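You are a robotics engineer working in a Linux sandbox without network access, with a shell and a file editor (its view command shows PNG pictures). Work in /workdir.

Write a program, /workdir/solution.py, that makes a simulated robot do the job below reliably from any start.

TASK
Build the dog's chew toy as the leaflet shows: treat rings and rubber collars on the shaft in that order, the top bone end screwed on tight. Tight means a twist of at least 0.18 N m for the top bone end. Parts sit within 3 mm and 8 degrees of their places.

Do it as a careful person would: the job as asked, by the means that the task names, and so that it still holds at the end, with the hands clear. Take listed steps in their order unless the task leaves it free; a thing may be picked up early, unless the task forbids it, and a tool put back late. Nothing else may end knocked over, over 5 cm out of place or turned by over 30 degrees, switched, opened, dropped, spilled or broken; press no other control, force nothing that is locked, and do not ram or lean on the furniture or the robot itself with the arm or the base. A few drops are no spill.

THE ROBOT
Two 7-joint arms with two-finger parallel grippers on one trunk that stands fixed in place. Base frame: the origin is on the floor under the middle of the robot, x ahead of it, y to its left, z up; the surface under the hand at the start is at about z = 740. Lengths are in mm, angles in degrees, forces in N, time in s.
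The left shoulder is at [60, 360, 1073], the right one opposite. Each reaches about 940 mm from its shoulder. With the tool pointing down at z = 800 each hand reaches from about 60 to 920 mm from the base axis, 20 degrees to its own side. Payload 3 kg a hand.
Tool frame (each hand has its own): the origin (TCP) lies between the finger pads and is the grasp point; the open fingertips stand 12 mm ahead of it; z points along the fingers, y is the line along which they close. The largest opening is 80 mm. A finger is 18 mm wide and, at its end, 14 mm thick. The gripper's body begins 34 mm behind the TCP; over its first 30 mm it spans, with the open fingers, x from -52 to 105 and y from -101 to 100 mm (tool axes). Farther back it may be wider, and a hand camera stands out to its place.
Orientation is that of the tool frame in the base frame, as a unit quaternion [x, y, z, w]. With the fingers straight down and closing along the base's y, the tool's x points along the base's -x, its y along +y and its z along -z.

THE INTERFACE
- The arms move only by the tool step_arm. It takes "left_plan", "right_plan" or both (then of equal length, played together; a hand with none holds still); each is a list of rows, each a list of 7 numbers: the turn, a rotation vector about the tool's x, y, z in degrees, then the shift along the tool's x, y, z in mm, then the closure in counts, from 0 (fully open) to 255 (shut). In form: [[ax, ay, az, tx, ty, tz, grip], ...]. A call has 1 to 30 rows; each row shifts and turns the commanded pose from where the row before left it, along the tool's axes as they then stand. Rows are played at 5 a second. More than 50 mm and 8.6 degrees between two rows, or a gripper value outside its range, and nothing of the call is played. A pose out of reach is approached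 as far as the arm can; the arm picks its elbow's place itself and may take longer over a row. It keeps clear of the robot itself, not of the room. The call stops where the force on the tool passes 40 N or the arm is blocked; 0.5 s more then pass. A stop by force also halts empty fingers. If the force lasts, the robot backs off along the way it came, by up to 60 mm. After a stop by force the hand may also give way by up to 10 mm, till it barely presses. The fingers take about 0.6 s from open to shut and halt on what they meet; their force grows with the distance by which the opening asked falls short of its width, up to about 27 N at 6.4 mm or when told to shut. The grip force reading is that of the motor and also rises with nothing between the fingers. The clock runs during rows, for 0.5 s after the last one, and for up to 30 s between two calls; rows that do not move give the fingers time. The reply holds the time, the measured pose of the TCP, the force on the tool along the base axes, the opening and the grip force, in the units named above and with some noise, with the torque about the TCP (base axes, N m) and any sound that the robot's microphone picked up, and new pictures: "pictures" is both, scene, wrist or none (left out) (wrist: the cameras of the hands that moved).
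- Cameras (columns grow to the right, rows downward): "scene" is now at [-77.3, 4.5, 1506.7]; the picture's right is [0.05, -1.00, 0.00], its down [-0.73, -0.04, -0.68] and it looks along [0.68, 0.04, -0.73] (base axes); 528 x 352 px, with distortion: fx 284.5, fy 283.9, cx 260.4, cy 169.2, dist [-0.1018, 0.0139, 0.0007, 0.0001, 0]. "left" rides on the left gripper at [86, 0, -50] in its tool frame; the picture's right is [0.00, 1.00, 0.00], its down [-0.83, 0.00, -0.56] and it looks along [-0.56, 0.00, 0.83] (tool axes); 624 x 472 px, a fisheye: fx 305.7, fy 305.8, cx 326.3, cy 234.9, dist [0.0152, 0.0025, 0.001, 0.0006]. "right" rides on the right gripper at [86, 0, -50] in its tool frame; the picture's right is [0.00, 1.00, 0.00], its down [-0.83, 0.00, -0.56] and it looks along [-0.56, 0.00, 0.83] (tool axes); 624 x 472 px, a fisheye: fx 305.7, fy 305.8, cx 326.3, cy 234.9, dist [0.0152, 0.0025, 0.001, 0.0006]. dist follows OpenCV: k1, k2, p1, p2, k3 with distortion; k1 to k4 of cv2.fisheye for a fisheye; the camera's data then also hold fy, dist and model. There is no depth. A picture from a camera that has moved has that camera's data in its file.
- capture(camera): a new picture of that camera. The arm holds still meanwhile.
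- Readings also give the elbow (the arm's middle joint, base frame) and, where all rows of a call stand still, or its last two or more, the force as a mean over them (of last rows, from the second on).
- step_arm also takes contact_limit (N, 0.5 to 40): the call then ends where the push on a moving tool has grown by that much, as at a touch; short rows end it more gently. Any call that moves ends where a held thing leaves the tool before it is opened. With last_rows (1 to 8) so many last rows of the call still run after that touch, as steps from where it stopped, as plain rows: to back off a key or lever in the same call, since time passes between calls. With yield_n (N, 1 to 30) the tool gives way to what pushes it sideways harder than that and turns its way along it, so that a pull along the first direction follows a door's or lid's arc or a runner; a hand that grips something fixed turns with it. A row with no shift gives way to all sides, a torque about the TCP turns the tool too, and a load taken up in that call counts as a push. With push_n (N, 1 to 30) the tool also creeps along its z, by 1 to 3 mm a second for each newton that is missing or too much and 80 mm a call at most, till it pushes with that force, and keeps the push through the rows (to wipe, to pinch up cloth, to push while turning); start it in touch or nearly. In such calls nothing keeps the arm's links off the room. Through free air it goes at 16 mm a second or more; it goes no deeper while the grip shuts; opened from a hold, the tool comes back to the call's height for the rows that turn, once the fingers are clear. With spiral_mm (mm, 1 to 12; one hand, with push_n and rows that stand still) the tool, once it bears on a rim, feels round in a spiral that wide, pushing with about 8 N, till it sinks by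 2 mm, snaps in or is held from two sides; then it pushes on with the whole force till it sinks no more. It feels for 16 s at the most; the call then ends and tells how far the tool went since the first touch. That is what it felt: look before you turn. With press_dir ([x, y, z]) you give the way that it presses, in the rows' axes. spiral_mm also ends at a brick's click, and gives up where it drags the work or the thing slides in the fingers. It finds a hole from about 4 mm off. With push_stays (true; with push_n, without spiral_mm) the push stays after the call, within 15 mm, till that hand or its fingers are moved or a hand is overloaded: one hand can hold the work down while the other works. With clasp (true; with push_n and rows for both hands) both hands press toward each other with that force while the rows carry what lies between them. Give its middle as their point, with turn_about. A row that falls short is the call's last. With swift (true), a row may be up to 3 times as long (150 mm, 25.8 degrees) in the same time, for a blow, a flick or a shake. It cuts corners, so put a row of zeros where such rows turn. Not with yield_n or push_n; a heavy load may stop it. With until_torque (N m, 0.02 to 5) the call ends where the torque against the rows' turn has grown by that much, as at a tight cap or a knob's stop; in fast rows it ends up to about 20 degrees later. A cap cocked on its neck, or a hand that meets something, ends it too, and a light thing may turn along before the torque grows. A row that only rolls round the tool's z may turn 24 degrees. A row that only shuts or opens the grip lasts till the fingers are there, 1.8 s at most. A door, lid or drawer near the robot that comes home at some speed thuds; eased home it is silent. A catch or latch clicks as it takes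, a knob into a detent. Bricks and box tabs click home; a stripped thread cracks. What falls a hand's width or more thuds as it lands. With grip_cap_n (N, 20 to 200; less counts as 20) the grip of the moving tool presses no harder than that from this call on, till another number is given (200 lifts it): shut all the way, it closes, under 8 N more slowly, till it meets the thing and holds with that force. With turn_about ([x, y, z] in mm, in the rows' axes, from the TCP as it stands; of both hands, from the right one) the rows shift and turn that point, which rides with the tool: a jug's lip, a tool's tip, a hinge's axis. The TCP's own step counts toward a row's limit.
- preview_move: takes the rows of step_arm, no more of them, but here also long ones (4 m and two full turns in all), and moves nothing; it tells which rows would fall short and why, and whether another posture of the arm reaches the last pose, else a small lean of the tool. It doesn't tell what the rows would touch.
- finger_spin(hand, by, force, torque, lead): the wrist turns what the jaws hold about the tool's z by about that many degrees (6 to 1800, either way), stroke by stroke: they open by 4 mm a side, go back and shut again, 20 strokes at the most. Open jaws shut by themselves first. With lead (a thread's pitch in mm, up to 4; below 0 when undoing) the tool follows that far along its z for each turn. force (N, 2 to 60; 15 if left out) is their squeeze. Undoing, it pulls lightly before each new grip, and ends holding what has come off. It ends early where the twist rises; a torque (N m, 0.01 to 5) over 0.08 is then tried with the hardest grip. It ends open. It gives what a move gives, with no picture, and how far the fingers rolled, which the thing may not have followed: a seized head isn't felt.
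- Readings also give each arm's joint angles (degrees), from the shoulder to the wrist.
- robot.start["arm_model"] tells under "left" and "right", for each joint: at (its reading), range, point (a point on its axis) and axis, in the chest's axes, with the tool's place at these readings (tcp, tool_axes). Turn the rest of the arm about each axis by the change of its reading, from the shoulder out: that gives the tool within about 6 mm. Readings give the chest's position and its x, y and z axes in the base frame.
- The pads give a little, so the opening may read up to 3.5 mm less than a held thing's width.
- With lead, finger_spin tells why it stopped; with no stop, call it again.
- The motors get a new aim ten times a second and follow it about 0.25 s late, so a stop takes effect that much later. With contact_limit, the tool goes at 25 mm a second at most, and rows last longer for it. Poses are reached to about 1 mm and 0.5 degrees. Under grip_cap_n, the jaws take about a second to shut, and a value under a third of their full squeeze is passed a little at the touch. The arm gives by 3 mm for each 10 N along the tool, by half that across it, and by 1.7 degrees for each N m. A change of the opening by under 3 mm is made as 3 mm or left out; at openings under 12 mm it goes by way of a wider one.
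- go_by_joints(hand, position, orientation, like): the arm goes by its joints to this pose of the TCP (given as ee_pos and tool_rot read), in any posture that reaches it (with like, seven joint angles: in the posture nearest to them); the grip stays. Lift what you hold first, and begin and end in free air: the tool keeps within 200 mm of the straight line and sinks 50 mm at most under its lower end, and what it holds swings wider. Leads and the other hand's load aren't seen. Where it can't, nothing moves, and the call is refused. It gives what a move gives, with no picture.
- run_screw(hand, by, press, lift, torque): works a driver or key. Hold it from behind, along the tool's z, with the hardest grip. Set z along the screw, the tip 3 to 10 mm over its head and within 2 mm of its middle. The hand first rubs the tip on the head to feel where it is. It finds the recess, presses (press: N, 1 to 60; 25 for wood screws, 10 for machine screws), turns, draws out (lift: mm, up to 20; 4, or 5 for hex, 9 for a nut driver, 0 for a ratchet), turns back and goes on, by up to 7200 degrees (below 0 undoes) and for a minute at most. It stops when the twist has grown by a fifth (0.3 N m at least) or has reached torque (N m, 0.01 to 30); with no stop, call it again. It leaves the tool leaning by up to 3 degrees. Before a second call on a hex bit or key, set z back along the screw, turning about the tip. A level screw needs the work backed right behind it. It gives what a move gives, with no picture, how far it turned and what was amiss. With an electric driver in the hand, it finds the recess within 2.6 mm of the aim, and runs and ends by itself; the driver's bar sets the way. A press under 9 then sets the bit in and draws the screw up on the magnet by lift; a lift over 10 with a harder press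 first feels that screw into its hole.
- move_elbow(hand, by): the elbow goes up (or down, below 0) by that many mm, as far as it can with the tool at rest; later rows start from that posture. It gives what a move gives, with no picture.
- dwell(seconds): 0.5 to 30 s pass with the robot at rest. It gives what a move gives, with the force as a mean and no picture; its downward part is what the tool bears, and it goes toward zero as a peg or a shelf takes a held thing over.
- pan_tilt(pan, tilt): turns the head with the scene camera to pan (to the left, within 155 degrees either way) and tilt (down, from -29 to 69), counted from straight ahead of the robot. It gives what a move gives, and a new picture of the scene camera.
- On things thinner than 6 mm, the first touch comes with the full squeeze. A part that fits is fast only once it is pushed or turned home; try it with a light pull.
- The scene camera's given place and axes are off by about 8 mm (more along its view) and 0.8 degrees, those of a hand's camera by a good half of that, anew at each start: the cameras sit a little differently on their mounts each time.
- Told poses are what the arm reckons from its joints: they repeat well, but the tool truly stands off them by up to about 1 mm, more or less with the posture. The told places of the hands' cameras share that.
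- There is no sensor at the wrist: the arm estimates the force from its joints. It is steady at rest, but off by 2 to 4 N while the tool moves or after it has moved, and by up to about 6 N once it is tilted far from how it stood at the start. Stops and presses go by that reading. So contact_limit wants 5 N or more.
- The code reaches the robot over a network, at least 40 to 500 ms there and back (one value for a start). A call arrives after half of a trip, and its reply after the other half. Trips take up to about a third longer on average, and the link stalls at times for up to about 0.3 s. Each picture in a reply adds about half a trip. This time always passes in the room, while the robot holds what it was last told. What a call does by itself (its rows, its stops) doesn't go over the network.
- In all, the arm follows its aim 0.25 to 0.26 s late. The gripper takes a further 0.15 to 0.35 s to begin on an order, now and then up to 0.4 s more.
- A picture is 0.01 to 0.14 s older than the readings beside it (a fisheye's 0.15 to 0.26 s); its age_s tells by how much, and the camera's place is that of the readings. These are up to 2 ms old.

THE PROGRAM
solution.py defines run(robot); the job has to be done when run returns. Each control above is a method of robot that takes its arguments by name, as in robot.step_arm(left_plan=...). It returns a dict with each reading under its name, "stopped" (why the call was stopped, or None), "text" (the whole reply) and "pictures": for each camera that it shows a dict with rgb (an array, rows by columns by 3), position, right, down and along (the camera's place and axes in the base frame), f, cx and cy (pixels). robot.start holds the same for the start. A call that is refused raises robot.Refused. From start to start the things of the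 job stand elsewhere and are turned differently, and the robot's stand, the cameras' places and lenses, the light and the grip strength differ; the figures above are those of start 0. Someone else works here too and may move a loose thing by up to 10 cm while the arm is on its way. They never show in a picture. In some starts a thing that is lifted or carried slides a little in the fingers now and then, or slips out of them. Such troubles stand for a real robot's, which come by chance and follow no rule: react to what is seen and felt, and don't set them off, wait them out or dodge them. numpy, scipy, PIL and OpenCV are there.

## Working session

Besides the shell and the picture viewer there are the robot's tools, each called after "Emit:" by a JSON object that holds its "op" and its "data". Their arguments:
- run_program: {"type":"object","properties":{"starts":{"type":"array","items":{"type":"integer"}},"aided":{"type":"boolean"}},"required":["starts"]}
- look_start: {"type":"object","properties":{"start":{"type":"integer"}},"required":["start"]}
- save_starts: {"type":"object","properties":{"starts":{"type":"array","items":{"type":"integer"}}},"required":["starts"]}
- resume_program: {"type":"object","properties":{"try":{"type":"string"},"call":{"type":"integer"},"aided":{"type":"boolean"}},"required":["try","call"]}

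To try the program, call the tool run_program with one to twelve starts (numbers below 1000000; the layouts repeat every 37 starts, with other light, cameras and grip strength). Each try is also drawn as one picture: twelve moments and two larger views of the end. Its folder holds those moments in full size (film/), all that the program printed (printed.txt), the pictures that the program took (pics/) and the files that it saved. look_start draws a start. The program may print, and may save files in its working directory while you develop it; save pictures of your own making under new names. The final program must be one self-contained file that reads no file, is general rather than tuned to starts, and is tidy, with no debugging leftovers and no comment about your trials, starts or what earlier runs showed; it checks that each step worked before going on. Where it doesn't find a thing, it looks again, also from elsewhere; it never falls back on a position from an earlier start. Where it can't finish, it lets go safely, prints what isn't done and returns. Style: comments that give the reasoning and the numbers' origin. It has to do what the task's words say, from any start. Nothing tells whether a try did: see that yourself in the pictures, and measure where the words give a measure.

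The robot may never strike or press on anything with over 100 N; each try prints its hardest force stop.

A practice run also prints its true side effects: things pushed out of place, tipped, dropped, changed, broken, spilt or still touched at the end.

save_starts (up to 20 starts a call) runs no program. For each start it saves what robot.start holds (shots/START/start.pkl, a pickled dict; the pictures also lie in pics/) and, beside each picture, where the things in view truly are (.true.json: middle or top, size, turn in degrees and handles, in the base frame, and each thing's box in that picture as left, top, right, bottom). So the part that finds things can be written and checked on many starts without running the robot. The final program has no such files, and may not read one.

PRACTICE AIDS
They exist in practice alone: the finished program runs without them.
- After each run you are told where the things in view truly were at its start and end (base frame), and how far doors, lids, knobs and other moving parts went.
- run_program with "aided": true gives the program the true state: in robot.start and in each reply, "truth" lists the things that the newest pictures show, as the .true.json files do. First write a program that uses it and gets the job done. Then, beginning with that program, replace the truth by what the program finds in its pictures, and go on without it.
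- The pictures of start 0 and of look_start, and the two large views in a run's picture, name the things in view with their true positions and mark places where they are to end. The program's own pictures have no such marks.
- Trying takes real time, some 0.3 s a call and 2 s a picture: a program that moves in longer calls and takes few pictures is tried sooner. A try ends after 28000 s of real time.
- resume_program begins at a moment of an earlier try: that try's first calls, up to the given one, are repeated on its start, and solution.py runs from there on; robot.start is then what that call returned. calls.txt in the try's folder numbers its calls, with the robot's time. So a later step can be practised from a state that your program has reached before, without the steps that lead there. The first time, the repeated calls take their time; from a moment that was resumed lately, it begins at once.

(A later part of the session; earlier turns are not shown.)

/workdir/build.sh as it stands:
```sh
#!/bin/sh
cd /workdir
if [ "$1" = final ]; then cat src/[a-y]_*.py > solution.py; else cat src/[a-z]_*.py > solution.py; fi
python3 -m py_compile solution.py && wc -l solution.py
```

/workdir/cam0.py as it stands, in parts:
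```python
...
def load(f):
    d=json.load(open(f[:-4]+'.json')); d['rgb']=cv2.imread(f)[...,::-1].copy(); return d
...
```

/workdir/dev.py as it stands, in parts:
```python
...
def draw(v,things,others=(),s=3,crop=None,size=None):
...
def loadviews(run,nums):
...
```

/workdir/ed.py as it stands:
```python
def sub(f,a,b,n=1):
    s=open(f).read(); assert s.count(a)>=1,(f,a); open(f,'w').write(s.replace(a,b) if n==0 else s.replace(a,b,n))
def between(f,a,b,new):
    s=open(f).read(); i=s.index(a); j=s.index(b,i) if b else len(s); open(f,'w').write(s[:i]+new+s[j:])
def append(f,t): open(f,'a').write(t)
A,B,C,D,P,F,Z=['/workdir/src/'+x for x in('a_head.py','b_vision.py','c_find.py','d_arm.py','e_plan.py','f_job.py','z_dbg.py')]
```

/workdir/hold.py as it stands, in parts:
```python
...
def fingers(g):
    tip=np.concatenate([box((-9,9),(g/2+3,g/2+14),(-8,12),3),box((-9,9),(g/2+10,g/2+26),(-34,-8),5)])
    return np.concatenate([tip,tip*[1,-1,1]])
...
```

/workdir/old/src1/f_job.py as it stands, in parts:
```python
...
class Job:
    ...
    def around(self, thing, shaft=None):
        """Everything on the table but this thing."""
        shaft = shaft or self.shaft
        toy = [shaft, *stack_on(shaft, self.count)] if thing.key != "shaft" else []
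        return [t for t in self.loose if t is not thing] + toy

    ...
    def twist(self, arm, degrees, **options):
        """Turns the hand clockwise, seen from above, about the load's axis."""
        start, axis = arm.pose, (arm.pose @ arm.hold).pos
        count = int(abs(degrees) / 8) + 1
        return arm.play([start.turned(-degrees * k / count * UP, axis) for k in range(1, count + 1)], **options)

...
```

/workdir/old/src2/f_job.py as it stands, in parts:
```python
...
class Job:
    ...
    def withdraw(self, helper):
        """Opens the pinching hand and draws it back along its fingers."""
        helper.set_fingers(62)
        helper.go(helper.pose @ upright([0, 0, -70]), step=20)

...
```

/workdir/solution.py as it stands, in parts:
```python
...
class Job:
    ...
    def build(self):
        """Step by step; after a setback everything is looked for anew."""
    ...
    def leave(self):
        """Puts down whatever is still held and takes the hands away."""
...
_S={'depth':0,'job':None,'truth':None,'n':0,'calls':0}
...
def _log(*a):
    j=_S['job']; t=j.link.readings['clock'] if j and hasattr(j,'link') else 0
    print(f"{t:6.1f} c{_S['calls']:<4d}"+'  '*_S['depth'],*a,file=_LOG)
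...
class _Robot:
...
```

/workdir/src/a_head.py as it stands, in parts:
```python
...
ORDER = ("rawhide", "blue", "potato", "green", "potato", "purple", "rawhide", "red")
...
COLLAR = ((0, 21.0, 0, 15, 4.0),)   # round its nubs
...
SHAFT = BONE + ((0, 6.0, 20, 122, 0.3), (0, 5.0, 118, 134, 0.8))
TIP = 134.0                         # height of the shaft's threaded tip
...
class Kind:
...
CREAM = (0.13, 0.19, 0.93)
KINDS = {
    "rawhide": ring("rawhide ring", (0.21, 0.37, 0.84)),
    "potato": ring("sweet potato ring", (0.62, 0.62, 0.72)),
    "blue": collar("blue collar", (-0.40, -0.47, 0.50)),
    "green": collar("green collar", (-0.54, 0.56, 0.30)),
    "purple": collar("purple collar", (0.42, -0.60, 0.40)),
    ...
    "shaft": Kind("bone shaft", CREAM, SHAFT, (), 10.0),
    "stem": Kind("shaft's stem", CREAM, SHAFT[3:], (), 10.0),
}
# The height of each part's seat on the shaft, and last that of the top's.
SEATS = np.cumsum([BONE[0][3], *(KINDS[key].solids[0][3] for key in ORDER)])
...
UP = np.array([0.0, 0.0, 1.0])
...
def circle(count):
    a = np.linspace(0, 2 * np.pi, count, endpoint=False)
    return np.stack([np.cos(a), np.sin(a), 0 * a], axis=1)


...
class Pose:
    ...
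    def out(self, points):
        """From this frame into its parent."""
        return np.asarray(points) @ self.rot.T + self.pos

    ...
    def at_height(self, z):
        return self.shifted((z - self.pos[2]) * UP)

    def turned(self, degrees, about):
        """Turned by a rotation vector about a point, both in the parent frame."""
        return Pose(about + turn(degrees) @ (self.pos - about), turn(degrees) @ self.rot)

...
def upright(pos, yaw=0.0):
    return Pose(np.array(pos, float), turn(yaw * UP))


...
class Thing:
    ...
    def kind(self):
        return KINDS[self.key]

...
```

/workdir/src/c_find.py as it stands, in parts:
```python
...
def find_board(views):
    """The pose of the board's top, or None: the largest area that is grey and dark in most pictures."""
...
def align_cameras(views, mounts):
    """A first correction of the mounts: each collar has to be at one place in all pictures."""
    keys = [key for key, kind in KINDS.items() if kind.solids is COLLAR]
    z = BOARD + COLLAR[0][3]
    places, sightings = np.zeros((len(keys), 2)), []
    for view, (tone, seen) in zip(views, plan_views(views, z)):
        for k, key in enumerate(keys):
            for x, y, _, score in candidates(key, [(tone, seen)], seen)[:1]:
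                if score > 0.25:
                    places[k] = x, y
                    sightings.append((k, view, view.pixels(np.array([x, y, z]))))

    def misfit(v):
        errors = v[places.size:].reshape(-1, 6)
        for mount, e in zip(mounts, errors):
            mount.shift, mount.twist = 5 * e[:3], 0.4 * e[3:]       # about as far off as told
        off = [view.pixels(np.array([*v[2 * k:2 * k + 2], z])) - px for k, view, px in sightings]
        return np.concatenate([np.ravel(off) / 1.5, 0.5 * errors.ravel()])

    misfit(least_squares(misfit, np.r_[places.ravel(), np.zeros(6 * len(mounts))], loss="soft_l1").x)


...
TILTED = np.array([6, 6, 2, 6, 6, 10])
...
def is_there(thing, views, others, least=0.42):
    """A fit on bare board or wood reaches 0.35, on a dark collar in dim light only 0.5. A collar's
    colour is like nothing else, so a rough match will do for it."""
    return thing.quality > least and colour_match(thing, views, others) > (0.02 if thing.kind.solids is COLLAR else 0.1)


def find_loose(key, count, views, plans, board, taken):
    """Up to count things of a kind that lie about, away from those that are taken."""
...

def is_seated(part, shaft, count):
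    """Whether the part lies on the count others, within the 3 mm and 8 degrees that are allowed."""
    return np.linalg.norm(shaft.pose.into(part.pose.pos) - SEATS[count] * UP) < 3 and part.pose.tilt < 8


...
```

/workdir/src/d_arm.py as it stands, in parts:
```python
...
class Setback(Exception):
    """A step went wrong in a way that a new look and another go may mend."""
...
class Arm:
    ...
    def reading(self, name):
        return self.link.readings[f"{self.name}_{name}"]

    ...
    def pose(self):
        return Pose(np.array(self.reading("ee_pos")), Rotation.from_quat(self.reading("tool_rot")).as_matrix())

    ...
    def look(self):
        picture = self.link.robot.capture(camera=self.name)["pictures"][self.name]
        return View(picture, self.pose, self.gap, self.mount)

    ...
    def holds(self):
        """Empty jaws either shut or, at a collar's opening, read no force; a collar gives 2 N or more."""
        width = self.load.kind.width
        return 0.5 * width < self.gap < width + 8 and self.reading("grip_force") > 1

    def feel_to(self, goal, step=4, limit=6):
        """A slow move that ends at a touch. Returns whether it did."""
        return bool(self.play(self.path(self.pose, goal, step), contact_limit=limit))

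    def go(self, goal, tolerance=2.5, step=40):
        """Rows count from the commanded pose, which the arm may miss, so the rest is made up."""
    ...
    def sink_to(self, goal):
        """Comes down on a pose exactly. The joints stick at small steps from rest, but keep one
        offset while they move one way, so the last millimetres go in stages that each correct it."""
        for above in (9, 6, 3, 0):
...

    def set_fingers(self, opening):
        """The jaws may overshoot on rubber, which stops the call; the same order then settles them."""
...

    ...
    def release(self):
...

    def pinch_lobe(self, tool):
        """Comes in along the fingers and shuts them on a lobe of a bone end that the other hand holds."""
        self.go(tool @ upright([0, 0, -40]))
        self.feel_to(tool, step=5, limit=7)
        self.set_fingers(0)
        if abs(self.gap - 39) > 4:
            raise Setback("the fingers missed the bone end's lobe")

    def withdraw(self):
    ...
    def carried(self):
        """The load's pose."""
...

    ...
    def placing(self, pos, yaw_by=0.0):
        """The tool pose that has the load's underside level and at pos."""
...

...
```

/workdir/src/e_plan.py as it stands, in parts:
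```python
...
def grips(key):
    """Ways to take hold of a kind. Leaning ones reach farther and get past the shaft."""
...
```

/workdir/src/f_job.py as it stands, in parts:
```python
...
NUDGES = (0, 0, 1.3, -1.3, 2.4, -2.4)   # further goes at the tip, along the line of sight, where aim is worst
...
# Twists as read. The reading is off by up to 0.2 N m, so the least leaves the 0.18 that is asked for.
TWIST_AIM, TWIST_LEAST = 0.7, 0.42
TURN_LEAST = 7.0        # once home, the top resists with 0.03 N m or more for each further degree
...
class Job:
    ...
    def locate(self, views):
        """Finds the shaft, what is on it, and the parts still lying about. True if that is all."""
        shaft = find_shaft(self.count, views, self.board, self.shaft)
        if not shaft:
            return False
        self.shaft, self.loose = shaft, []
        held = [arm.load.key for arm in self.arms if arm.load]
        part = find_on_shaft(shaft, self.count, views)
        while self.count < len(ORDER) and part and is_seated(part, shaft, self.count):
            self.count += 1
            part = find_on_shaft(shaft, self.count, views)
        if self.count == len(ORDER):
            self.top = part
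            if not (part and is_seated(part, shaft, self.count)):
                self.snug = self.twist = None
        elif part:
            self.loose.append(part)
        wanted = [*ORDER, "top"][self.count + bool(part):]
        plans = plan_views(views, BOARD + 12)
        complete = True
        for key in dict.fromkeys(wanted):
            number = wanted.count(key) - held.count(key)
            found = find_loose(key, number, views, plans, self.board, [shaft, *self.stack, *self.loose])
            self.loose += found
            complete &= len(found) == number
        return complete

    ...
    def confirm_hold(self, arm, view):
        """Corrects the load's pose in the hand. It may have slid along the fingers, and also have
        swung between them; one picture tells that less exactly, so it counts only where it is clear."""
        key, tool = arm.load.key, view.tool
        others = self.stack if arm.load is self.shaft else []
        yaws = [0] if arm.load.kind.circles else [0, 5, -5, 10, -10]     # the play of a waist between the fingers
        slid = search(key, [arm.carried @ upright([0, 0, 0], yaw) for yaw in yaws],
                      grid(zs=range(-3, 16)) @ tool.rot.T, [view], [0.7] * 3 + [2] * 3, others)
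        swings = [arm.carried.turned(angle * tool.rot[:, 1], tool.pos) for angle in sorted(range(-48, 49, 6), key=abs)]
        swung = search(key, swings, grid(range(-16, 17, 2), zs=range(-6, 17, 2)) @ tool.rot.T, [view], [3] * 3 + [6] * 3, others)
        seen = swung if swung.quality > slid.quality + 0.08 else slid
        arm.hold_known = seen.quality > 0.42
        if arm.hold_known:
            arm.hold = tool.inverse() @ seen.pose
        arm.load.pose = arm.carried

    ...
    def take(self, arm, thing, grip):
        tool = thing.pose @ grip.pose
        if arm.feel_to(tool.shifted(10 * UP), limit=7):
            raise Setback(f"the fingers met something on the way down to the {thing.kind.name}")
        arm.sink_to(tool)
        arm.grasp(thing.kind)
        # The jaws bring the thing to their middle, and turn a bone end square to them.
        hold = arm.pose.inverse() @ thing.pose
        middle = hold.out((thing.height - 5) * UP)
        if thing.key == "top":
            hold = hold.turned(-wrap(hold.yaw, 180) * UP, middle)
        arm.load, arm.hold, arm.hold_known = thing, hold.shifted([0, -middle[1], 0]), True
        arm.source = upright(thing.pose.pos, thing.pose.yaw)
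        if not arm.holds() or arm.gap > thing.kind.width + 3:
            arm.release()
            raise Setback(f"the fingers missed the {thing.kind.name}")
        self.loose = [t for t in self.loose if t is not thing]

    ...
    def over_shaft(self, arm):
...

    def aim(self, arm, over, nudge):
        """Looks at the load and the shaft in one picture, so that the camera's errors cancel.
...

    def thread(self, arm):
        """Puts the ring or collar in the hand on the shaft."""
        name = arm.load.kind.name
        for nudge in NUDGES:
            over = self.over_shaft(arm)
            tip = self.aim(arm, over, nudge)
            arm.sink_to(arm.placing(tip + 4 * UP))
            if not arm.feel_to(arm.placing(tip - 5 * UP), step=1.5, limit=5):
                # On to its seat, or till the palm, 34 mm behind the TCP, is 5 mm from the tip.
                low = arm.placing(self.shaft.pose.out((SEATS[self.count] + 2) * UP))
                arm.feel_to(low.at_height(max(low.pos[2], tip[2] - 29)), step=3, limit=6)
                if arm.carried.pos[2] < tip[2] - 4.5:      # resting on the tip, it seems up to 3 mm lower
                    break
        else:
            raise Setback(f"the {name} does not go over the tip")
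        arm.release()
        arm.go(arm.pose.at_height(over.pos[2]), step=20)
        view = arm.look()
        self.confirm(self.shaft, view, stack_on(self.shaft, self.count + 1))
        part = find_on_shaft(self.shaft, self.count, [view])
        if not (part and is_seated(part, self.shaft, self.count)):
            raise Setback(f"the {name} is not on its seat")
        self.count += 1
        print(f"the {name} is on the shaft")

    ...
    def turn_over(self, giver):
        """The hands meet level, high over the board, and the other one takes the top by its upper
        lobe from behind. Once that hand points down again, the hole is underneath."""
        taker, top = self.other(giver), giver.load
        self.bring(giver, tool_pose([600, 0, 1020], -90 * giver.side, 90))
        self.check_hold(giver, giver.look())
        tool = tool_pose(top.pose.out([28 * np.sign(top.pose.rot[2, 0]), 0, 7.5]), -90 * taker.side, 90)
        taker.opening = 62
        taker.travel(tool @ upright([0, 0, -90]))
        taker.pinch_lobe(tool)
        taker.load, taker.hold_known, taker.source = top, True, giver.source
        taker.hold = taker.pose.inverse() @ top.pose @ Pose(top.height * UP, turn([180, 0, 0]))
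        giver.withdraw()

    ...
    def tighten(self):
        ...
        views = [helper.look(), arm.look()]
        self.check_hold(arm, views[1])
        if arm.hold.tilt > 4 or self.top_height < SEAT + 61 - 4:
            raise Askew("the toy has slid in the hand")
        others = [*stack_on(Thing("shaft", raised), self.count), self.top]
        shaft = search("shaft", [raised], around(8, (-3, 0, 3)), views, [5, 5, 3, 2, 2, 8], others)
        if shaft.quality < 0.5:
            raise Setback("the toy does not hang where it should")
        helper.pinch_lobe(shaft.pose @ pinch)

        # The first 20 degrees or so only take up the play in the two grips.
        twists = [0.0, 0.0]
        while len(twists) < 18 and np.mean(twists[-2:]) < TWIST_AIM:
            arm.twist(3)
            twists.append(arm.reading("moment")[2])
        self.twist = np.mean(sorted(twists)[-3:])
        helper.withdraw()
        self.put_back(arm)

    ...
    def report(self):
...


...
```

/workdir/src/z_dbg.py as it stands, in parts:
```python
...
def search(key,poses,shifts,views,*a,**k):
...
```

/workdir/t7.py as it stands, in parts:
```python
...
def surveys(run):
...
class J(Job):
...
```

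```bash
cd /workdir; grep -l crack runs/*/log.txt; grep -h TEXT runs/03*/log.txt | sed 's/.*TEXT//' | sort | uniq -c | sort -rn | head; for r in runs/030*; do echo $r; grep HELPER $r/log.txt | awk '{printf "%s/%s ", $5, $7} END {print ""}'; grep HELPER $r/log.txt | head -1 | awk '{print "   helper zero", $4}'; grep "past snug" $r/printed.txt; done
```

```text
      2  heard: thud
runs/030_start106
-0.00/-0.09 0.01/0.02 -0.03/0.02 -0.10/-0.04 -0.01/-0.07 -0.23/0.13 -0.27/0.22 -0.39/0.28 -0.34/0.26 -0.34/0.24 -0.29/0.13 -0.26/0.08 -0.14/0.16 -0.42/0.28 -0.53/0.44 -0.70/0.58 
   helper zero 0.32
the top has gone 15 degrees past snug, under 0.43 N m
runs/030_start116
-0.27/0.51 -0.38/0.28 -0.46/0.25 -0.36/0.31 -0.23/0.40 -0.46/0.43 -0.41/0.51 -0.33/0.48 -0.52/0.72 -0.60/0.66 -0.54/0.58 -0.51/0.68 -0.31/0.49 -0.37/0.64 -0.80/0.93 
   helper zero 0.32
the top has gone 15 degrees past snug, under 0.78 N m
runs/030_start119
-0.04/0.10 0.03/0.13 0.17/0.08 0.20/0.16 0.07/0.20 -0.06/0.18 -0.22/0.10 -0.11/0.25 -0.15/0.44 -0.14/0.31 -0.20/0.34 -0.14/0.11 -0.35/0.30 -0.57/0.40 -0.58/0.69 -0.58/0.60 
   helper zero 0.14
the top has gone 12 degrees past snug, under 0.58 N m
runs/030_start121
-0.43/0.25 -0.47/0.33 -0.47/0.17 -0.56/0.15 -0.47/0.17 -0.59/0.35 -0.60/0.41 -0.66/0.42 -0.58/0.28 -0.55/0.26 -0.53/0.32 -0.52/0.26 -0.65/0.42 -0.75/0.59 -0.82/0.66 -0.75/0.82 
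   helper zero -0.08
the top has gone 13 degrees past snug, under 0.69 N m
runs/030_start14

runs/030_start144
0.09/0.23 0.07/0.22 0.00/0.21 0.01/0.29 0.08/0.22 0.14/0.25 0.10/0.12 -0.24/0.29 -0.37/0.57 -0.21/0.45 -0.04/0.51 -0.03/0.49 0.04/0.31 -0.01/0.42 -0.12/0.54 -0.26/0.77 
   helper zero 0.28
the top has gone 12 degrees past snug, under 0.63 N m
runs/030_start177
0.20/0.14 0.09/0.29 0.17/0.14 0.15/0.18 0.25/0.00 0.20/0.14 0.12/0.31 -0.17/0.46 -0.05/0.45 0.00/0.38 -0.09/0.45 0.04/0.48 -0.00/0.48 -0.25/0.62 -0.31/0.65 -0.60/0.95 
   helper zero 0.48
the top has gone 18 degrees past snug, under 0.74 N m
runs/030_start33
-0.11/0.10 -0.19/0.16 -0.06/0.07 0.07/0.05 0.13/-0.12 0.19/0.05 0.01/0.25 -0.15/0.43 -0.16/0.37 -0.14/0.38 -0.07/0.30 0.01/0.16 -0.14/0.27 -0.30/0.43 -0.48/0.57 -0.67/0.75 
   helper zero 0.17
the top has gone 12 degrees past snug, under 0.58 N m
runs/030_start35
0.00/0.17 0.06/0.21 0.10/0.27 0.00/0.15 -0.07/0.02 0.00/-0.07 -0.11/0.08 -0.13/0.13 -0.17/0.37 -0.19/0.34 -0.20/0.40 -0.12/0.37 -0.06/0.35 -0.37/0.57 -0.44/0.78 -0.45/0.77 
   helper zero 0.22
the top has gone 13 degrees past snug, under 0.71 N m
runs/030_start36
0.35/0.03 0.27/0.12 0.12/0.21 0.11/0.23 0.23/0.18 0.21/0.23 0.14/0.25 0.16/0.36 0.01/0.33 -0.03/0.40 -0.04/0.47 -0.11/0.50 -0.10/0.50 0.04/0.35 -0.10/0.47 -0.10/0.46 
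   helper zero 0.56
the top has gone 15 degrees past snug, under 0.49 N m
```

```bash
cd /workdir; grep -n -E "look_around|!!|thread |survey 0" runs/030_start14/log.txt | head -40; grep -n -A14 "locate" runs/030_start14/log.txt | sed -n 30,80p | cut -c1-200; cat t7.py
```

```text
2:   0.0 c0    look_around 0
3:   0.0 c0      survey 0
98: 112.6 c48   thread right
138: 149.8 c71         !! the blue collar is not where it was
139: 149.8 c71       !! the blue collar is not where it was
140: 149.8 c71     !! the blue collar is not where it was
142: 149.8 c71   look_around 1
194: 208.0 c99   thread left
239: 246.1 c124  thread left
288: 290.2 c151  thread right
348: 335.2 c182    !! the green collar is not on its seat
350: 335.2 c182  look_around 1
401: 405.2 c209    survey 0
429: 452.8 c224    !! no green collar is to be seen
431: 452.8 c224  look_around 2
459: 502.5 c240    survey 0
513: 589.3 c270    !! no green collar is to be seen
515: 589.3 c270  look_around 3
516: 589.3 c270    survey 0
598: 723.2 c315    !! no green collar is to be seen
600: 723.2 c315  look_around 4
655: 806.7 c345    survey 0
682: 847.8 c359    !! no green collar is to be seen
684: 847.8 c359  look_around 5
712: 894.4 c374    survey 0
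767: 984.1 c404    !! no green collar is to be seen
769: 984.1 c404  look_around 6
770: 984.1 c404    survey 0
852:1121.2 c450    !! no green collar is to be seen
854:1121.2 c450  look_around 7
909:1205.3 c480    survey 0
936:1247.4 c494    !! no green collar is to be seen
161: 182.7 c86     locate [6]
162- 182.7 c86       -> True count 1 
163-                    shaft@[636.9 -58.7 752. ] y88.7 t0.0 q0.81 err[-1.1  0.3 -0. ] yaw-0.3
164-                    blue@[567.6  94.2 752. ] y0.0 t0.0 q0.85 err[-0.4  0.2  0.5]
165-                    potato@[663.9 143.  752. ] y-0.0 t0.0 q0.87 err[-1.1  0.   0.5]
166-                    potato@[528.6 -72.3 752. ] y-0.0 t0.0 q0.85 err[-0.4  0.7  0.5]
167-                    green@[ 558.3 -331.7  752. ] y-0.0 t0.0 q0.69 err[-0.7  0.3  0.5]
168-                    purple@[ 571.2 -144.   752. ] y-0.0 t0.0 q0.84 err[-0.8  0.   0.5]
169-                    rawhide@[798.4  88.2 752. ] y-0.0 t0.0 q0.85 err[-1.6  0.2  0.5]
170-                    red@[ 781.9 -229.6  752. ] y-0.0 t0.0 q0.85 err[-1.1  0.4  0.5]
171-                    top@[712.6   3.8 752. ] y113.9 t0.0 q0.94 err[-1.4 -0.2 -0. ] yaw-0.1 cpu8
172- 182.7 c86   fetch blue
173- 182.7 c86     approach left blue@[567.6  94.2 752. ] y0.0 t0.0 grip(c0 gap56.0 [ 0.   0.  13.5] y-30.0 t0.0)
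174- 182.7 c87       left.travel [567.6  94.2 835.5] y-30.0 t0.0
175- 194.8 c89         ->  q[-6, 30, 33, 121, -28, 36, 16] sw-18 
--
367: 363.1 c195    locate [6]
368- 363.1 c195      -> False count 3 
369-                    shaft@[636.8 -58.7 752. ] y88.7 t0.0 q0.73 err[-1.2  0.4 -0. ] yaw-0.3
370-                    potato@[663.9 142.9 752. ] y-0.0 t0.0 q0.81 err[-1.1 -0.1  0.5]
371-                    purple@[ 571.1 -144.2  752. ] y-0.0 t0.0 q0.81 err[-0.9 -0.2  0.5]
372-                    rawhide@[798.5  88.1 752. ] y0.0 t0.0 q0.85 err[-1.5  0.1  0.5]
373-                    red@[ 781.7 -229.5  752. ] y0.0 t0.0 q0.82 err[-1.3  0.5  0.5]
374-                    top@[712.7   3.7 752. ] y113.7 t0.0 q0.92 err[-1.3 -0.3 -0. ] yaw-0.3 cpu10
375- 363.1 c195    survey 2
376- 363.1 c195      left.travel [ 420.  500. 1030.] y-0.0 t0.0
377- 375.4 c196        ->  q[-43, -28, 22, 151, 12, 56, -30] sw11 
378- 375.4 c196      right.travel [ 720.  -60. 1035.] y-60.0 t0.0
379- 379.2 c197        ->  q[1, 39, 33, 73, -21, 74, 95] sw-23 
380- 379.2 c198      right.travel [ 710. -220. 1035.] y90.0 t0.0
381- 384.4 c199        ->  q[-35, 37, 61, 92, -34, 71, -59] sw-36 
--
393: 405.2 c209    locate [6]
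394- 405.2 c209      -> False count 3 
395-                    shaft@[637.2 -58.1 751.9] y88.9 t0.0 q0.75 err[-0.7  0.9 -0.1] yaw-0.1
396-                    potato@[664.3 142.8 752. ] y0.0 t0.0 q0.86 err[-0.7 -0.2  0.5]
397-                    purple@[ 571.3 -143.8  752. ] y0.0 t0.0 q0.76 err[-0.7  0.2  0.5]
398-                    rawhide@[798.9  88.1 752. ] y-0.0 t0.0 q0.84 err[-1.1  0.1  0.5]
399-                    red@[ 782.2 -229.2  752. ] y0.0 t0.0 q0.77 err[-0.8  0.8  0.5]
400-                    top@[713.1   4.  752. ] y113.9 t0.0 q0.93 err[-0.9 -0.  -0. ] yaw-0.1 cpu10
401- 405.2 c209    survey 0
402- 405.2 c209      left.travel [ 420.  500. 1030.] y-0.0 t0.0
403- 418.6 c210        ->  q[-55, -30, 33, 150, 19, 57, -37] sw17 
404- 418.6 c210      right.travel [ 690. -110. 1005.] y-60.0 t0.0
405- 422.0 c211        ->  q[-15, 35, 46, 91, -27, 66, 97] sw-27 
406- 422.0 c212      right.travel [ 680. -270. 1005.] y90.0 t0.0
407- 427.2 c213        ->  q[-52, 43, 74, 103, -44, 70, -55] sw-45 
--
420: 452.8 c224    locate [6]
421- 452.8 c224      -> False count 3 
422-                    shaft@[637.5 -58.3 751.9] y88.5 t0.0 q0.74 err[-0.5  0.7 -0.1] yaw-0.5
# offline: all surveys of the given runs through locate
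from dev import *
import time,re
def surveys(run):
    P=[(int(f[-7:-4]),pickle.load(open(f,'rb'))) for f in sorted(glob.glob(run+'/v*.pkl'))]
    S=[(n,d['arm']) for n,d in P if min(abs(d['tool'][0][2]-z) for z in(1005,1065,1035))<2.5 and (abs(abs(Pose(*d['tool']).yaw)-60)<2 or abs(abs(Pose(*d['tool']).yaw)-90)<2 or abs(Pose(*d['tool']).tilt-8)<1)]
    return [[n for n,_ in S[i:i+6]] for i in range(len(S)-5) if [a for _,a in S[i:i+6]]==['right']*3+['left']*3 and S[i+5][0]-S[i][0]==5]
class J(Job):
    def __init__(s): s.arms=[]; s.shaft=s.top=s.snug=s.twist=None; s.count=0; s.loose=[]
def report(run,nums,board,verbose=False):
    V=loadviews(run,nums); T={}
    for v in V:
        for t in v.truth or []:
            if t['name'] in NAMES: T[(t['name'],tuple(np.round(np.array(t['centre'])/30)))]=t
    T=list({(t['name'],tuple(t['centre'])):t for t in T.values()}.values())
    sh=[t for t in T if t['name']=='bone shaft'][-1]
    j=J(); j.board=board
    j.count=min(8,len({(t['name'],round(t['centre'][2]/6)) for t in T if t is not sh and 'bone' not in t['name'] and np.hypot(*np.subtract(t['centre'],sh['centre'])[:2])<5}))
    t0=time.time(); ok=j.locate(V); s=''
    for t in [j.shaft,j.top,*j.loose]:
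        if t:
            c=t.pose.out(t.height/2*UP); u=min([u for u in T if NAMES[u['name']]==t.key],key=lambda u:np.linalg.norm(c-u['centre']))
            e=np.linalg.norm(c-u['centre']); y=abs(wrap(t.pose.yaw-u['yaw'],180)) if not t.kind.circles else 0
            if verbose or e>2.2 or y>3 or not(t.flat or t is j.top) or t.quality<0.55 or u['tilt']%180: s+=f" [{t.key} q{t.quality:.2f} e{e:.1f} y{y:.0f} z{t.pose.pos[2]:.0f} t{t.pose.tilt:.0f}/{u['tilt']}]"
    print(run[5:],nums[0],'count',j.count,ok,len(j.loose),'shaft q%.2f'%(j.shaft.quality if j.shaft else 0),'%.0fs'%(time.time()-t0),s,flush=True)
if __name__=='__main__':
  for run in sys.argv[1:]:
    S=surveys(run); V=loadviews(run,S[0]); board=find_board(V)
    for nums in S[:5]: report(run,nums,board)
```

```bash
cd /workdir; cat > a_.py <<'E'
import re,glob,numpy as np
np.set_printoptions(precision=2,suppress=True,linewidth=200)
for r in sorted(glob.glob('runs/030*')):
    L=open(r+'/log.txt').read().split('\n')
    H=[i for i,l in enumerate(L) if 'HELPER' in l]
    if not H: continue
    p=max(i for i in range(H[0]) if 'pinch_lobe' in L[i])
    def st(l):
        m=re.search(r'\[([^\]]*)\] y\S+ t\S+ F\[(.*?)\] M\[(.*?)\]',l); return [np.array(m.group(k).replace(',',' ').split(),float) for k in(1,2,3)]
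    S=[st(l) for l in L[p:H[0]] if ' F[' in l]
    top=S[-1][0]
    z=[M[2]+np.cross(P-top,F)[2]/1000 for P,F,M in S[:2]]
    own=np.array([float(L[i].split()[6]) for i in H]); he=np.array([float(L[i].split()[4]) for i in H])
    print(r[5:],np.round(z,2),S[0][1],S[1][1]); print('   ',(own+z[0]-he)/2); print('   diff',np.mean(own-(z[0]-he)).round(2),np.std(own-(z[0]-he)).round(2),np.mean(own-(z[1]-he)).round(2))
E
python3 a_.py
```

```text
030_start106 [0.28 0.32] [ 0.8  0.5 -0.1] [ 0.3  0.1 -0.3]
    [0.1  0.15 0.17 0.17 0.11 0.32 0.39 0.48 0.44 0.43 0.35 0.31 0.29 0.49 0.63 0.78]
   diff -0.37 0.06 -0.41
030_start116 [0.09 0.32] [0.1 1.8 1.3] [-0.8  1.3  1.5]
    [0.43 0.37 0.4  0.38 0.36 0.49 0.5  0.45 0.66 0.67 0.6  0.64 0.44 0.55 0.91]
   diff -0.0 0.13 -0.24
030_start119 [0.3  0.14] [-1.5 -0.9 -2.7] [-0.5 -1.1 -2.6]
    [0.22 0.2  0.1  0.13 0.21 0.27 0.31 0.33 0.44 0.37 0.42 0.27 0.47 0.63 0.78 0.74]
   diff -0.19 0.14 -0.03
030_start121 [-0.14 -0.08] [2.9 3.9 1.1] [2.4 3.3 1.7]
    [0.27 0.33 0.25 0.29 0.25 0.4  0.44 0.47 0.36 0.34 0.36 0.32 0.47 0.6  0.67 0.72]
   diff -0.08 0.1 -0.15
030_start144 [0.32 0.28] [-0.7 -0.9 -1.4] [-0.9 -1.1 -1.5]
    [0.23 0.23 0.26 0.3  0.23 0.21 0.17 0.42 0.63 0.49 0.43 0.42 0.29 0.37 0.49 0.67]
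   diff 0.01 0.12 0.04
030_start177 [0.39 0.48] [-2.3  0.2 -2.7] [-2.4  0.6 -2.4]
    [0.17 0.3  0.18 0.21 0.07 0.17 0.29 0.51 0.45 0.39 0.47 0.42 0.44 0.63 0.68 0.97]
   diff -0.03 0.07 -0.11
030_start33 [0.19 0.17] [-0.2  1.   1.2] [0.  1.2 0.8]
    [ 0.2   0.27  0.16  0.08 -0.03  0.02  0.21  0.38  0.36  0.35  0.28  0.17  0.3   0.46  0.62  0.8 ]
   diff -0.05 0.1 -0.04
030_start35 [0.18 0.22] [ 0.8 -0.9 -0.2] [-1.1 -1.5  0.3]
    [0.18 0.17 0.18 0.17 0.14 0.06 0.19 0.22 0.36 0.36 0.39 0.34 0.3  0.56 0.7  0.7 ]
   diff -0.01 0.14 -0.05
030_start36 [0.48 0.56] [-4.4 -0.6  1. ] [-3.4  0.   0.4]
    [0.08 0.16 0.28 0.3  0.21 0.25 0.29 0.34 0.4  0.45 0.49 0.54 0.54 0.39 0.52 0.52]
   diff -0.08 0.04 -0.17
```

```bash
cd /workdir; rm -rf old/src5; cp -r src old/src5; python3 - <<'E'
from ed import *
sub(A,'''    "stem": Kind("shaft's stem", CREAM, SHAFT[3:], (), 10.0),
''','''    "stem": Kind("shaft's stem", CREAM, SHAFT[3:], (), 10.0),
    "squeezed": Kind("collar in the jaws", CREAM, COLLAR, (6.4, 17.1), 40.0),   # its face is 3 % narrower
''')
sub(C,'''    keys = [key for key, kind in KINDS.items() if kind.solids is COLLAR]
''','''    keys = [key for key in ORDER if KINDS[key].solids is COLLAR]
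''')
sub(C,'''def is_seated(part''','''def find_cocked(key, shaft, views):
    """A ring or collar of this kind that hangs aslant on the shaft's tip, or None."""
    tip = shaft.pose.out(TIP * UP)
    level = upright(tip - KINDS[key].solids[0][3] / 2 * UP)
    poses = [level.turned(tilt * way, tip) for tilt in (15, 30, 45, 60) for way in circle(12)]
    part = search(key, poses, around(8, (-6, -3, 0, 3, 6)), views, TILTED, [shaft])
    part.flat = False
    return part if part.quality > 0.47 and is_there(part, views, [shaft]) else None


def is_seated(part''')
sub(F,'''            found = find_loose(key, number, views, plans, self.board, [shaft, *self.stack, *self.loose])
''','''            found = find_loose(key, number, views, plans, self.board, [shaft, *self.stack, *self.loose])
            if len(found) < number and key == wanted[0] != "top" and not part:
                found += filter(None, [find_cocked(key, shaft, views)])
''')
sub(F,'''        key, tool = arm.load.key, view.tool
        others = self.stack if arm.load is self.shaft else []
''','''        key, tool = "squeezed" if arm.load.kind.squeeze else arm.load.key, view.tool
        others = self.stack if arm.load is self.shaft else [self.shaft] if arm.load.kind.circles else []
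''')
between(F,'''    def thread(self, arm):''','''        arm.release()
        arm.go(arm.pose.at_height(over.pos[2]), step=20)''','''    def goes_over(self, arm, tip):
        """Lowers the load onto the shaft. False if it meets the tip, or gives way to it in the fingers."""
        arm.sink_to(arm.placing(tip + 4 * UP))
        if arm.feel_to(arm.placing(tip - 5 * UP), step=1.5, limit=5):
            return False
        # On to its seat, or till the palm, 34 mm behind the TCP, is 5 mm from the tip.
        low = arm.placing(self.shaft.pose.out((SEATS[self.count] + 2) * UP))
        arm.feel_to(low.at_height(max(low.pos[2], tip[2] - 29)), step=3, limit=6)
        self.confirm_hold(arm, arm.look())
        # A part that rests on the tip seems up to 3 mm lower than that.
        return arm.carried.pos[2] < tip[2] - 4.5 and arm.carried.tilt < 15

    def thread(self, arm):
        """Puts the ring or collar in the hand on the shaft."""
        name = arm.load.kind.name
        for nudge in NUDGES:
            over = self.over_shaft(arm)
            if self.goes_over(arm, self.aim(arm, over, nudge)):
                break
        else:
            raise Setback(f"the {name} does not go over the tip")
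''')
sub(D,'''    def pinch_lobe(self, tool):
        """Comes in along the fingers and shuts them on a lobe of a bone end that the other hand holds."""
        self.go(tool @ upright([0, 0, -40]))
        self.feel_to(tool, step=5, limit=7)
        self.set_fingers(0)
        if abs(self.gap - 39) > 4:
            raise Setback("the fingers missed the bone end's lobe")
''','''    def close_in(self, tool):
        """Comes in along the fingers, round something that the other hand holds."""
        self.go(tool @ upright([0, 0, -40]))
        self.feel_to(tool, step=5, limit=7)

    def pinch_lobe(self):
        self.set_fingers(0)
        if abs(self.gap - 39) > 4:
            raise Setback("the fingers missed the bone end's lobe")

    def moment_about(self, point):
        """The moment on the hand about the vertical through a point, in N m."""
        return self.reading("moment")[2] + np.cross(self.pose.pos - point, self.reading("contact_force"))[2] / 1000
''')
sub(F,"        taker.pinch_lobe(tool)\n","        taker.close_in(tool)\n        taker.pinch_lobe()\n")
between(F,"        helper.pinch_lobe(shaft.pose @ pinch)\n","        helper.withdraw()\n        self.put_back",'''        helper.close_in(shaft.pose @ pinch)
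        idle = helper.moment_about(shaft.pose.pos)
        helper.pinch_lobe()

        # Some 30 degrees only take up the play in the two grips. Both hands feel the twist, each
        # with an error of its own; that of the leaning one has an offset as well.
        twists = [0.0, 0.0]
        while len(twists) < 22 and np.mean(twists[-2:]) < TWIST_AIM:
            arm.twist(3)
            twists.append((arm.moment_about(shaft.pose.pos) + idle - helper.moment_about(shaft.pose.pos)) / 2)
        self.twist = np.mean(sorted(twists)[-3:])
''')
sub(F,"TWIST_AIM, TWIST_LEAST = 0.7, 0.42","TWIST_AIM, TWIST_LEAST = 0.65, 0.42")
E
grep -n "calibrate\|find_cocked" src/f_job.py; cat > a_.py <<'E'
from t7 import *
run='runs/030_start14'
S=surveys(run); print(S[:6]); V=loadviews(run,S[0]); board=find_board(V)
for nums in S[:7]: report(run,nums,board)
V=loadviews(run,S[2]); j=J(); j.board=board; j.count=3; j.locate(V)
t=[t for t in j.loose if t.key=='green'][0]; print(t.pose.pos,t.pose.tilt,t.quality,[u for v in V for u in v.truth if 'green' in u['name']][0])
cv2.imwrite('v/cock.png',np.hstack([draw(v,[t],crop=20,size=260) for v in V]))
E
python3 a_.py
```

```text
85:                found += filter(None, [find_cocked(key, shaft, views)])
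95:                self.calibrate(views)
104:    def calibrate(self, views):
[[1, 2, 3, 4, 5, 6], [15, 16, 17, 18, 19, 20], [35, 36, 37, 38, 39, 40], [41, 42, 43, 44, 45, 46], [47, 48, 49, 50, 51, 52], [53, 54, 55, 56, 57, 58]]
030_start14 1 count 0 True 9 shaft q0.89 9s 
030_start14 15 count 1 True 8 shaft q0.81 7s 
030_start14 35 count 3 True 6 shaft q0.73 9s  [green q0.75 e0.7 y0 z880 t45/45]
030_start14 41 count 3 True 6 shaft q0.75 9s  [green q0.78 e0.7 y0 z880 t45/45]
030_start14 47 count 3 True 6 shaft q0.73 10s  [green q0.76 e1.2 y0 z881 t45/45]
030_start14 53 count 3 True 6 shaft q0.73 9s  [green q0.77 e0.7 y0 z880 t45/45]
030_start14 59 count 3 True 6 shaft q0.73 9s  [green q0.74 e0.9 y0 z881 t46/45]
[637.95 -59.31 880.03] 45.08164627782081 0.7546943309695222 {'name': 'green rubber collar', 'centre': [633.0, -61.0, 886.0], 'size': [42.0, 42.0, 15.0], 'yaw': -3.0, 'tilt': 45, 'foot_top_z': [862.0, 909.0]}
```

View /workdir/v/cock.png

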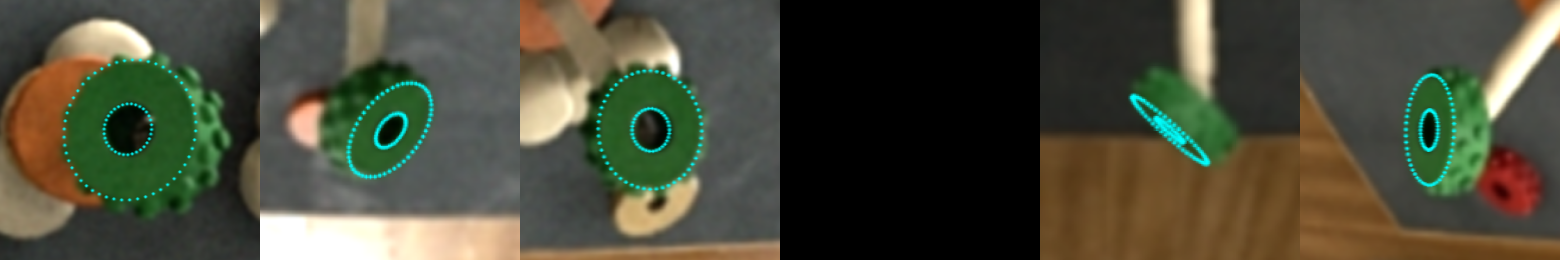

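```bash
cd /workdir; ./build.sh; sed -n 335,352p runs/030_start14/log.txt | cut -c1-200; sed -n 176,186p runs/030_start14/calls.txt | cut -c1-150; cat exp_fall.py | head -40
```

```text
1795 solution.py
 321.4 c173    right.sink_to [631.4 -60.3 905.2] y17.5 t2.0
 327.2 c177      ->  [631.3 -59.8 905.5] y17.5 t2.4 F[1.1, 0.4, -0.9] M[-0.14, 0.13, 0.07] gap40.3 gf6.0 q[-3, 34, 35, 102, -24, 54, 25] sw-21 w-55 
 327.2 c177    right.feel_to [631.4 -60.3 896.2] y17.5 t2.0 step=1.50 limit=5
 329.6 c178      -> False [632.2 -60.2 899.2] y17.5 t2.1 F[0.8, -1.4, 2.9] M[-0.01, 0.21, 0.09] gap40.3 gf6.1 q[-3, 35, 35, 102, -24, 52, 25] sw-21 w-55 
 329.6 c178    right.feel_to [632.6 -59.9 857. ] y17.5 t2.0 step=3 limit=6
 329.6 c179      STOP stopped in row 5 (right hand): the force on the tool changed by as much as was asked; the commanded pose now lies on the row's line, as far along as the tool got
 331.4 c179      -> True [632.3 -60.5 889.2] y17.5 t2.1 F[0.1, 0.3, -1.7] M[-0.06, 0.09, 0.13] gap40.1 gf5.2 q[-3, 36, 34, 102, -24, 52, 25] sw-22 w-55 
 331.4 c179    right.set_fingers 58.00
 333.6 c180      ->  [632.3 -60.5 889.2] y17.5 t2.1 F[0.4, 0.2, -1.7] M[-0.06, 0.09, 0.13] gap58.1 gf0.1 q[-3, 36, 34, 102, -24, 52, 25] sw-22 w-55 
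 335.2 c182    confirm shaft@[636.6 -58.2 752. ] y88.9 t0.0 v34 [4]
 335.2 c182      search shaft@[636.7 -58.3 752. ] y88.8 t0.0 [v34] 0.71
 335.2 c182      -> 0.25 shaft@[636.7 -58.3 752. ] y88.8 t0.0 err[-1.3  0.7 -0. ] yaw-0.2 
 335.2 c182    search green@[636.8 -58.2 811.4] y88.8 t0.1 [v34] 0.3
 335.2 c182    !! the green collar is not on its seat
 335.2 c182  stand_back
 335.2 c182  look_around 1
 335.2 c182    survey 1
 335.2 c182      right.travel [ 620. -170. 1065.] y-60.0 t0.0
176 326.1 s step_arm
177 327.2 s step_arm
178 329.6 s step_arm
179 331.4 s step_arm
180 333.6 s step_arm
181 335.2 s step_arm
182 335.4 s capture
183 339.0 s step_arm
184 339.2 s capture
185 344.1 s step_arm
186 344.4 s capture

def run(robot):
    import pickle,glob
    r=_Robot(robot); now=robot.start; r.start=pickle.load(open(f'/workdir/shots/{_N}/start.pkl','rb'))
    job=Job(r); job.link.readings=now; _S['job']=job
    for arm in job.arms:
        d=[d for d in (pickle.load(open(f,'rb')) for f in sorted(glob.glob(f'/workdir/runs/{_RUN}/v*.pkl'))) if d['arm']==arm.name][-1]
        vars(arm.mount).update(d['mount']); arm.opening=arm.gap
    views=job.survey(0); job.board=find_board(views); job.count=8; job.locate(views)
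    job.place=job.shaft.pose; job.snug=job.top_angle+20; job.twist=0.6
    arm=job.takers()[0]; p=job.shaft.pose.pos; way=upright([0,0,0],_WAY).out([1,0,0])
    if _MODE=='push':
        arm.set_fingers(0); job.bring(arm,tool_pose(p+150*UP-75*way,arm.bearing(p)))
        arm.go(tool_pose(p+150*UP+70*way,arm.bearing(p)),step=10)
    else:
        arm=job.grip_top(); arm.go(arm.pose.shifted(61*UP)); arm.load=None; arm.set_fingers(70)
    _log('MESS done')
    global PATIENCE; PATIENCE=3; job.build(); job.leave(); print(job.report()); _log('END')
```

```bash
cd /workdir; cat > exp_resume.py <<'E'

def run(robot):
    import pickle,glob
    r=_Robot(robot); now=robot.start; r.start=pickle.load(open(f'/workdir/shots/{_N}/start.pkl','rb'))
    job=Job(r); job.link.readings=now; _S['job']=job
    for arm in job.arms: arm.opening=arm.gap
    job.count=_COUNT
    try: job.build(); job.leave(); print(job.report()); _log('END')
    except Exception: _log(_tb.format_exc()); raise
E
ls shots | head -50 | tr '\n' ' '; ./build.sh; (echo "_N=14;_COUNT=3"; cat exp_resume.py) >> solution.py
```

```text
0 1 10 100 101 102 103 104 105 106 107 108 109 11 110 111 112 113 114 115 116 117 118 119 12 120 121 122 123 124 125 126 127 128 129 13 130 131 132 133 134 135 136 137 138 139 14 140 141 142 1795 solution.py
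```

Emit:
{"op": "resume_program", "data": {"try": "030_start14", "call": 182, "aided": true}}

```text
start 14: the program ran to its end; ended at 1122 s after 423 calls; force stops 0; side effects: none; picture: runs/031_start14/film.png
truly, at the start (base frame, mm): bone shaft middle [638.0, -59.0, 819.0], turned -91.0 degrees; rawhide ring middle [819.0, -66.0, 756.0], turned -144.0 degrees; blue rubber collar middle [546.0, 58.0, 759.0], turned 22.0 degrees; sweet potato ring middle [665.0, 143.0, 756.0], turned -57.0 degrees; green rubber collar middle [559.0, -332.0, 759.0], turned -4.0 degrees; sweet potato ring middle [529.0, -73.0, 756.0], turned -58.0 degrees; purple rubber collar middle [572.0, -144.0, 759.0], turned -91.0 degrees; rawhide ring middle [800.0, 88.0, 756.0], turned 73.0 degrees; red rubber collar middle [783.0, -230.0, 759.0], turned 90.0 degrees; top bone end middle [714.0, 4.0, 765.0], turned -66.0 degrees; chew toy parts board middle [688.0, -60.0, 746.0], turned -91.0 degrees
truly, at the end (base frame, mm): bone shaft middle [639.0, -59.0, 819.0], turned 83.0 degrees; rawhide ring middle [639.0, -59.0, 782.0], turned 38.0 degrees; blue rubber collar middle [640.0, -59.0, 794.0], turned -156.0 degrees; sweet potato ring middle [639.0, -59.0, 830.0], turned 120.0 degrees; green rubber collar middle [640.0, -59.0, 818.0], turned -40.0 degrees; sweet potato ring middle [640.0, -59.0, 806.0], turned -152.0 degrees; purple rubber collar middle [640.0, -59.0, 842.0], turned 78.0 degrees; rawhide ring middle [639.0, -59.0, 854.0], turned -114.0 degrees; red rubber collar middle [639.0, -59.0, 866.0], turned -96.0 degrees; top bone end middle [639.0, -59.0, 887.0], turned 88.0 degrees
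truly, parts that move: brown carton back top flap turns from 90 (shut) to 0 (open) degrees: 0 at the start, 0 to 0 on the way, 0 at the end
the green collar is on the shaft
the sweet potato ring is on the shaft
the purple collar is on the shaft
the rawhide ring is on the shaft
the red collar is on the shaft
the top has gone 11 degrees past snug, under 0.60 N m
done: the chew toy is built and its top is tight
```

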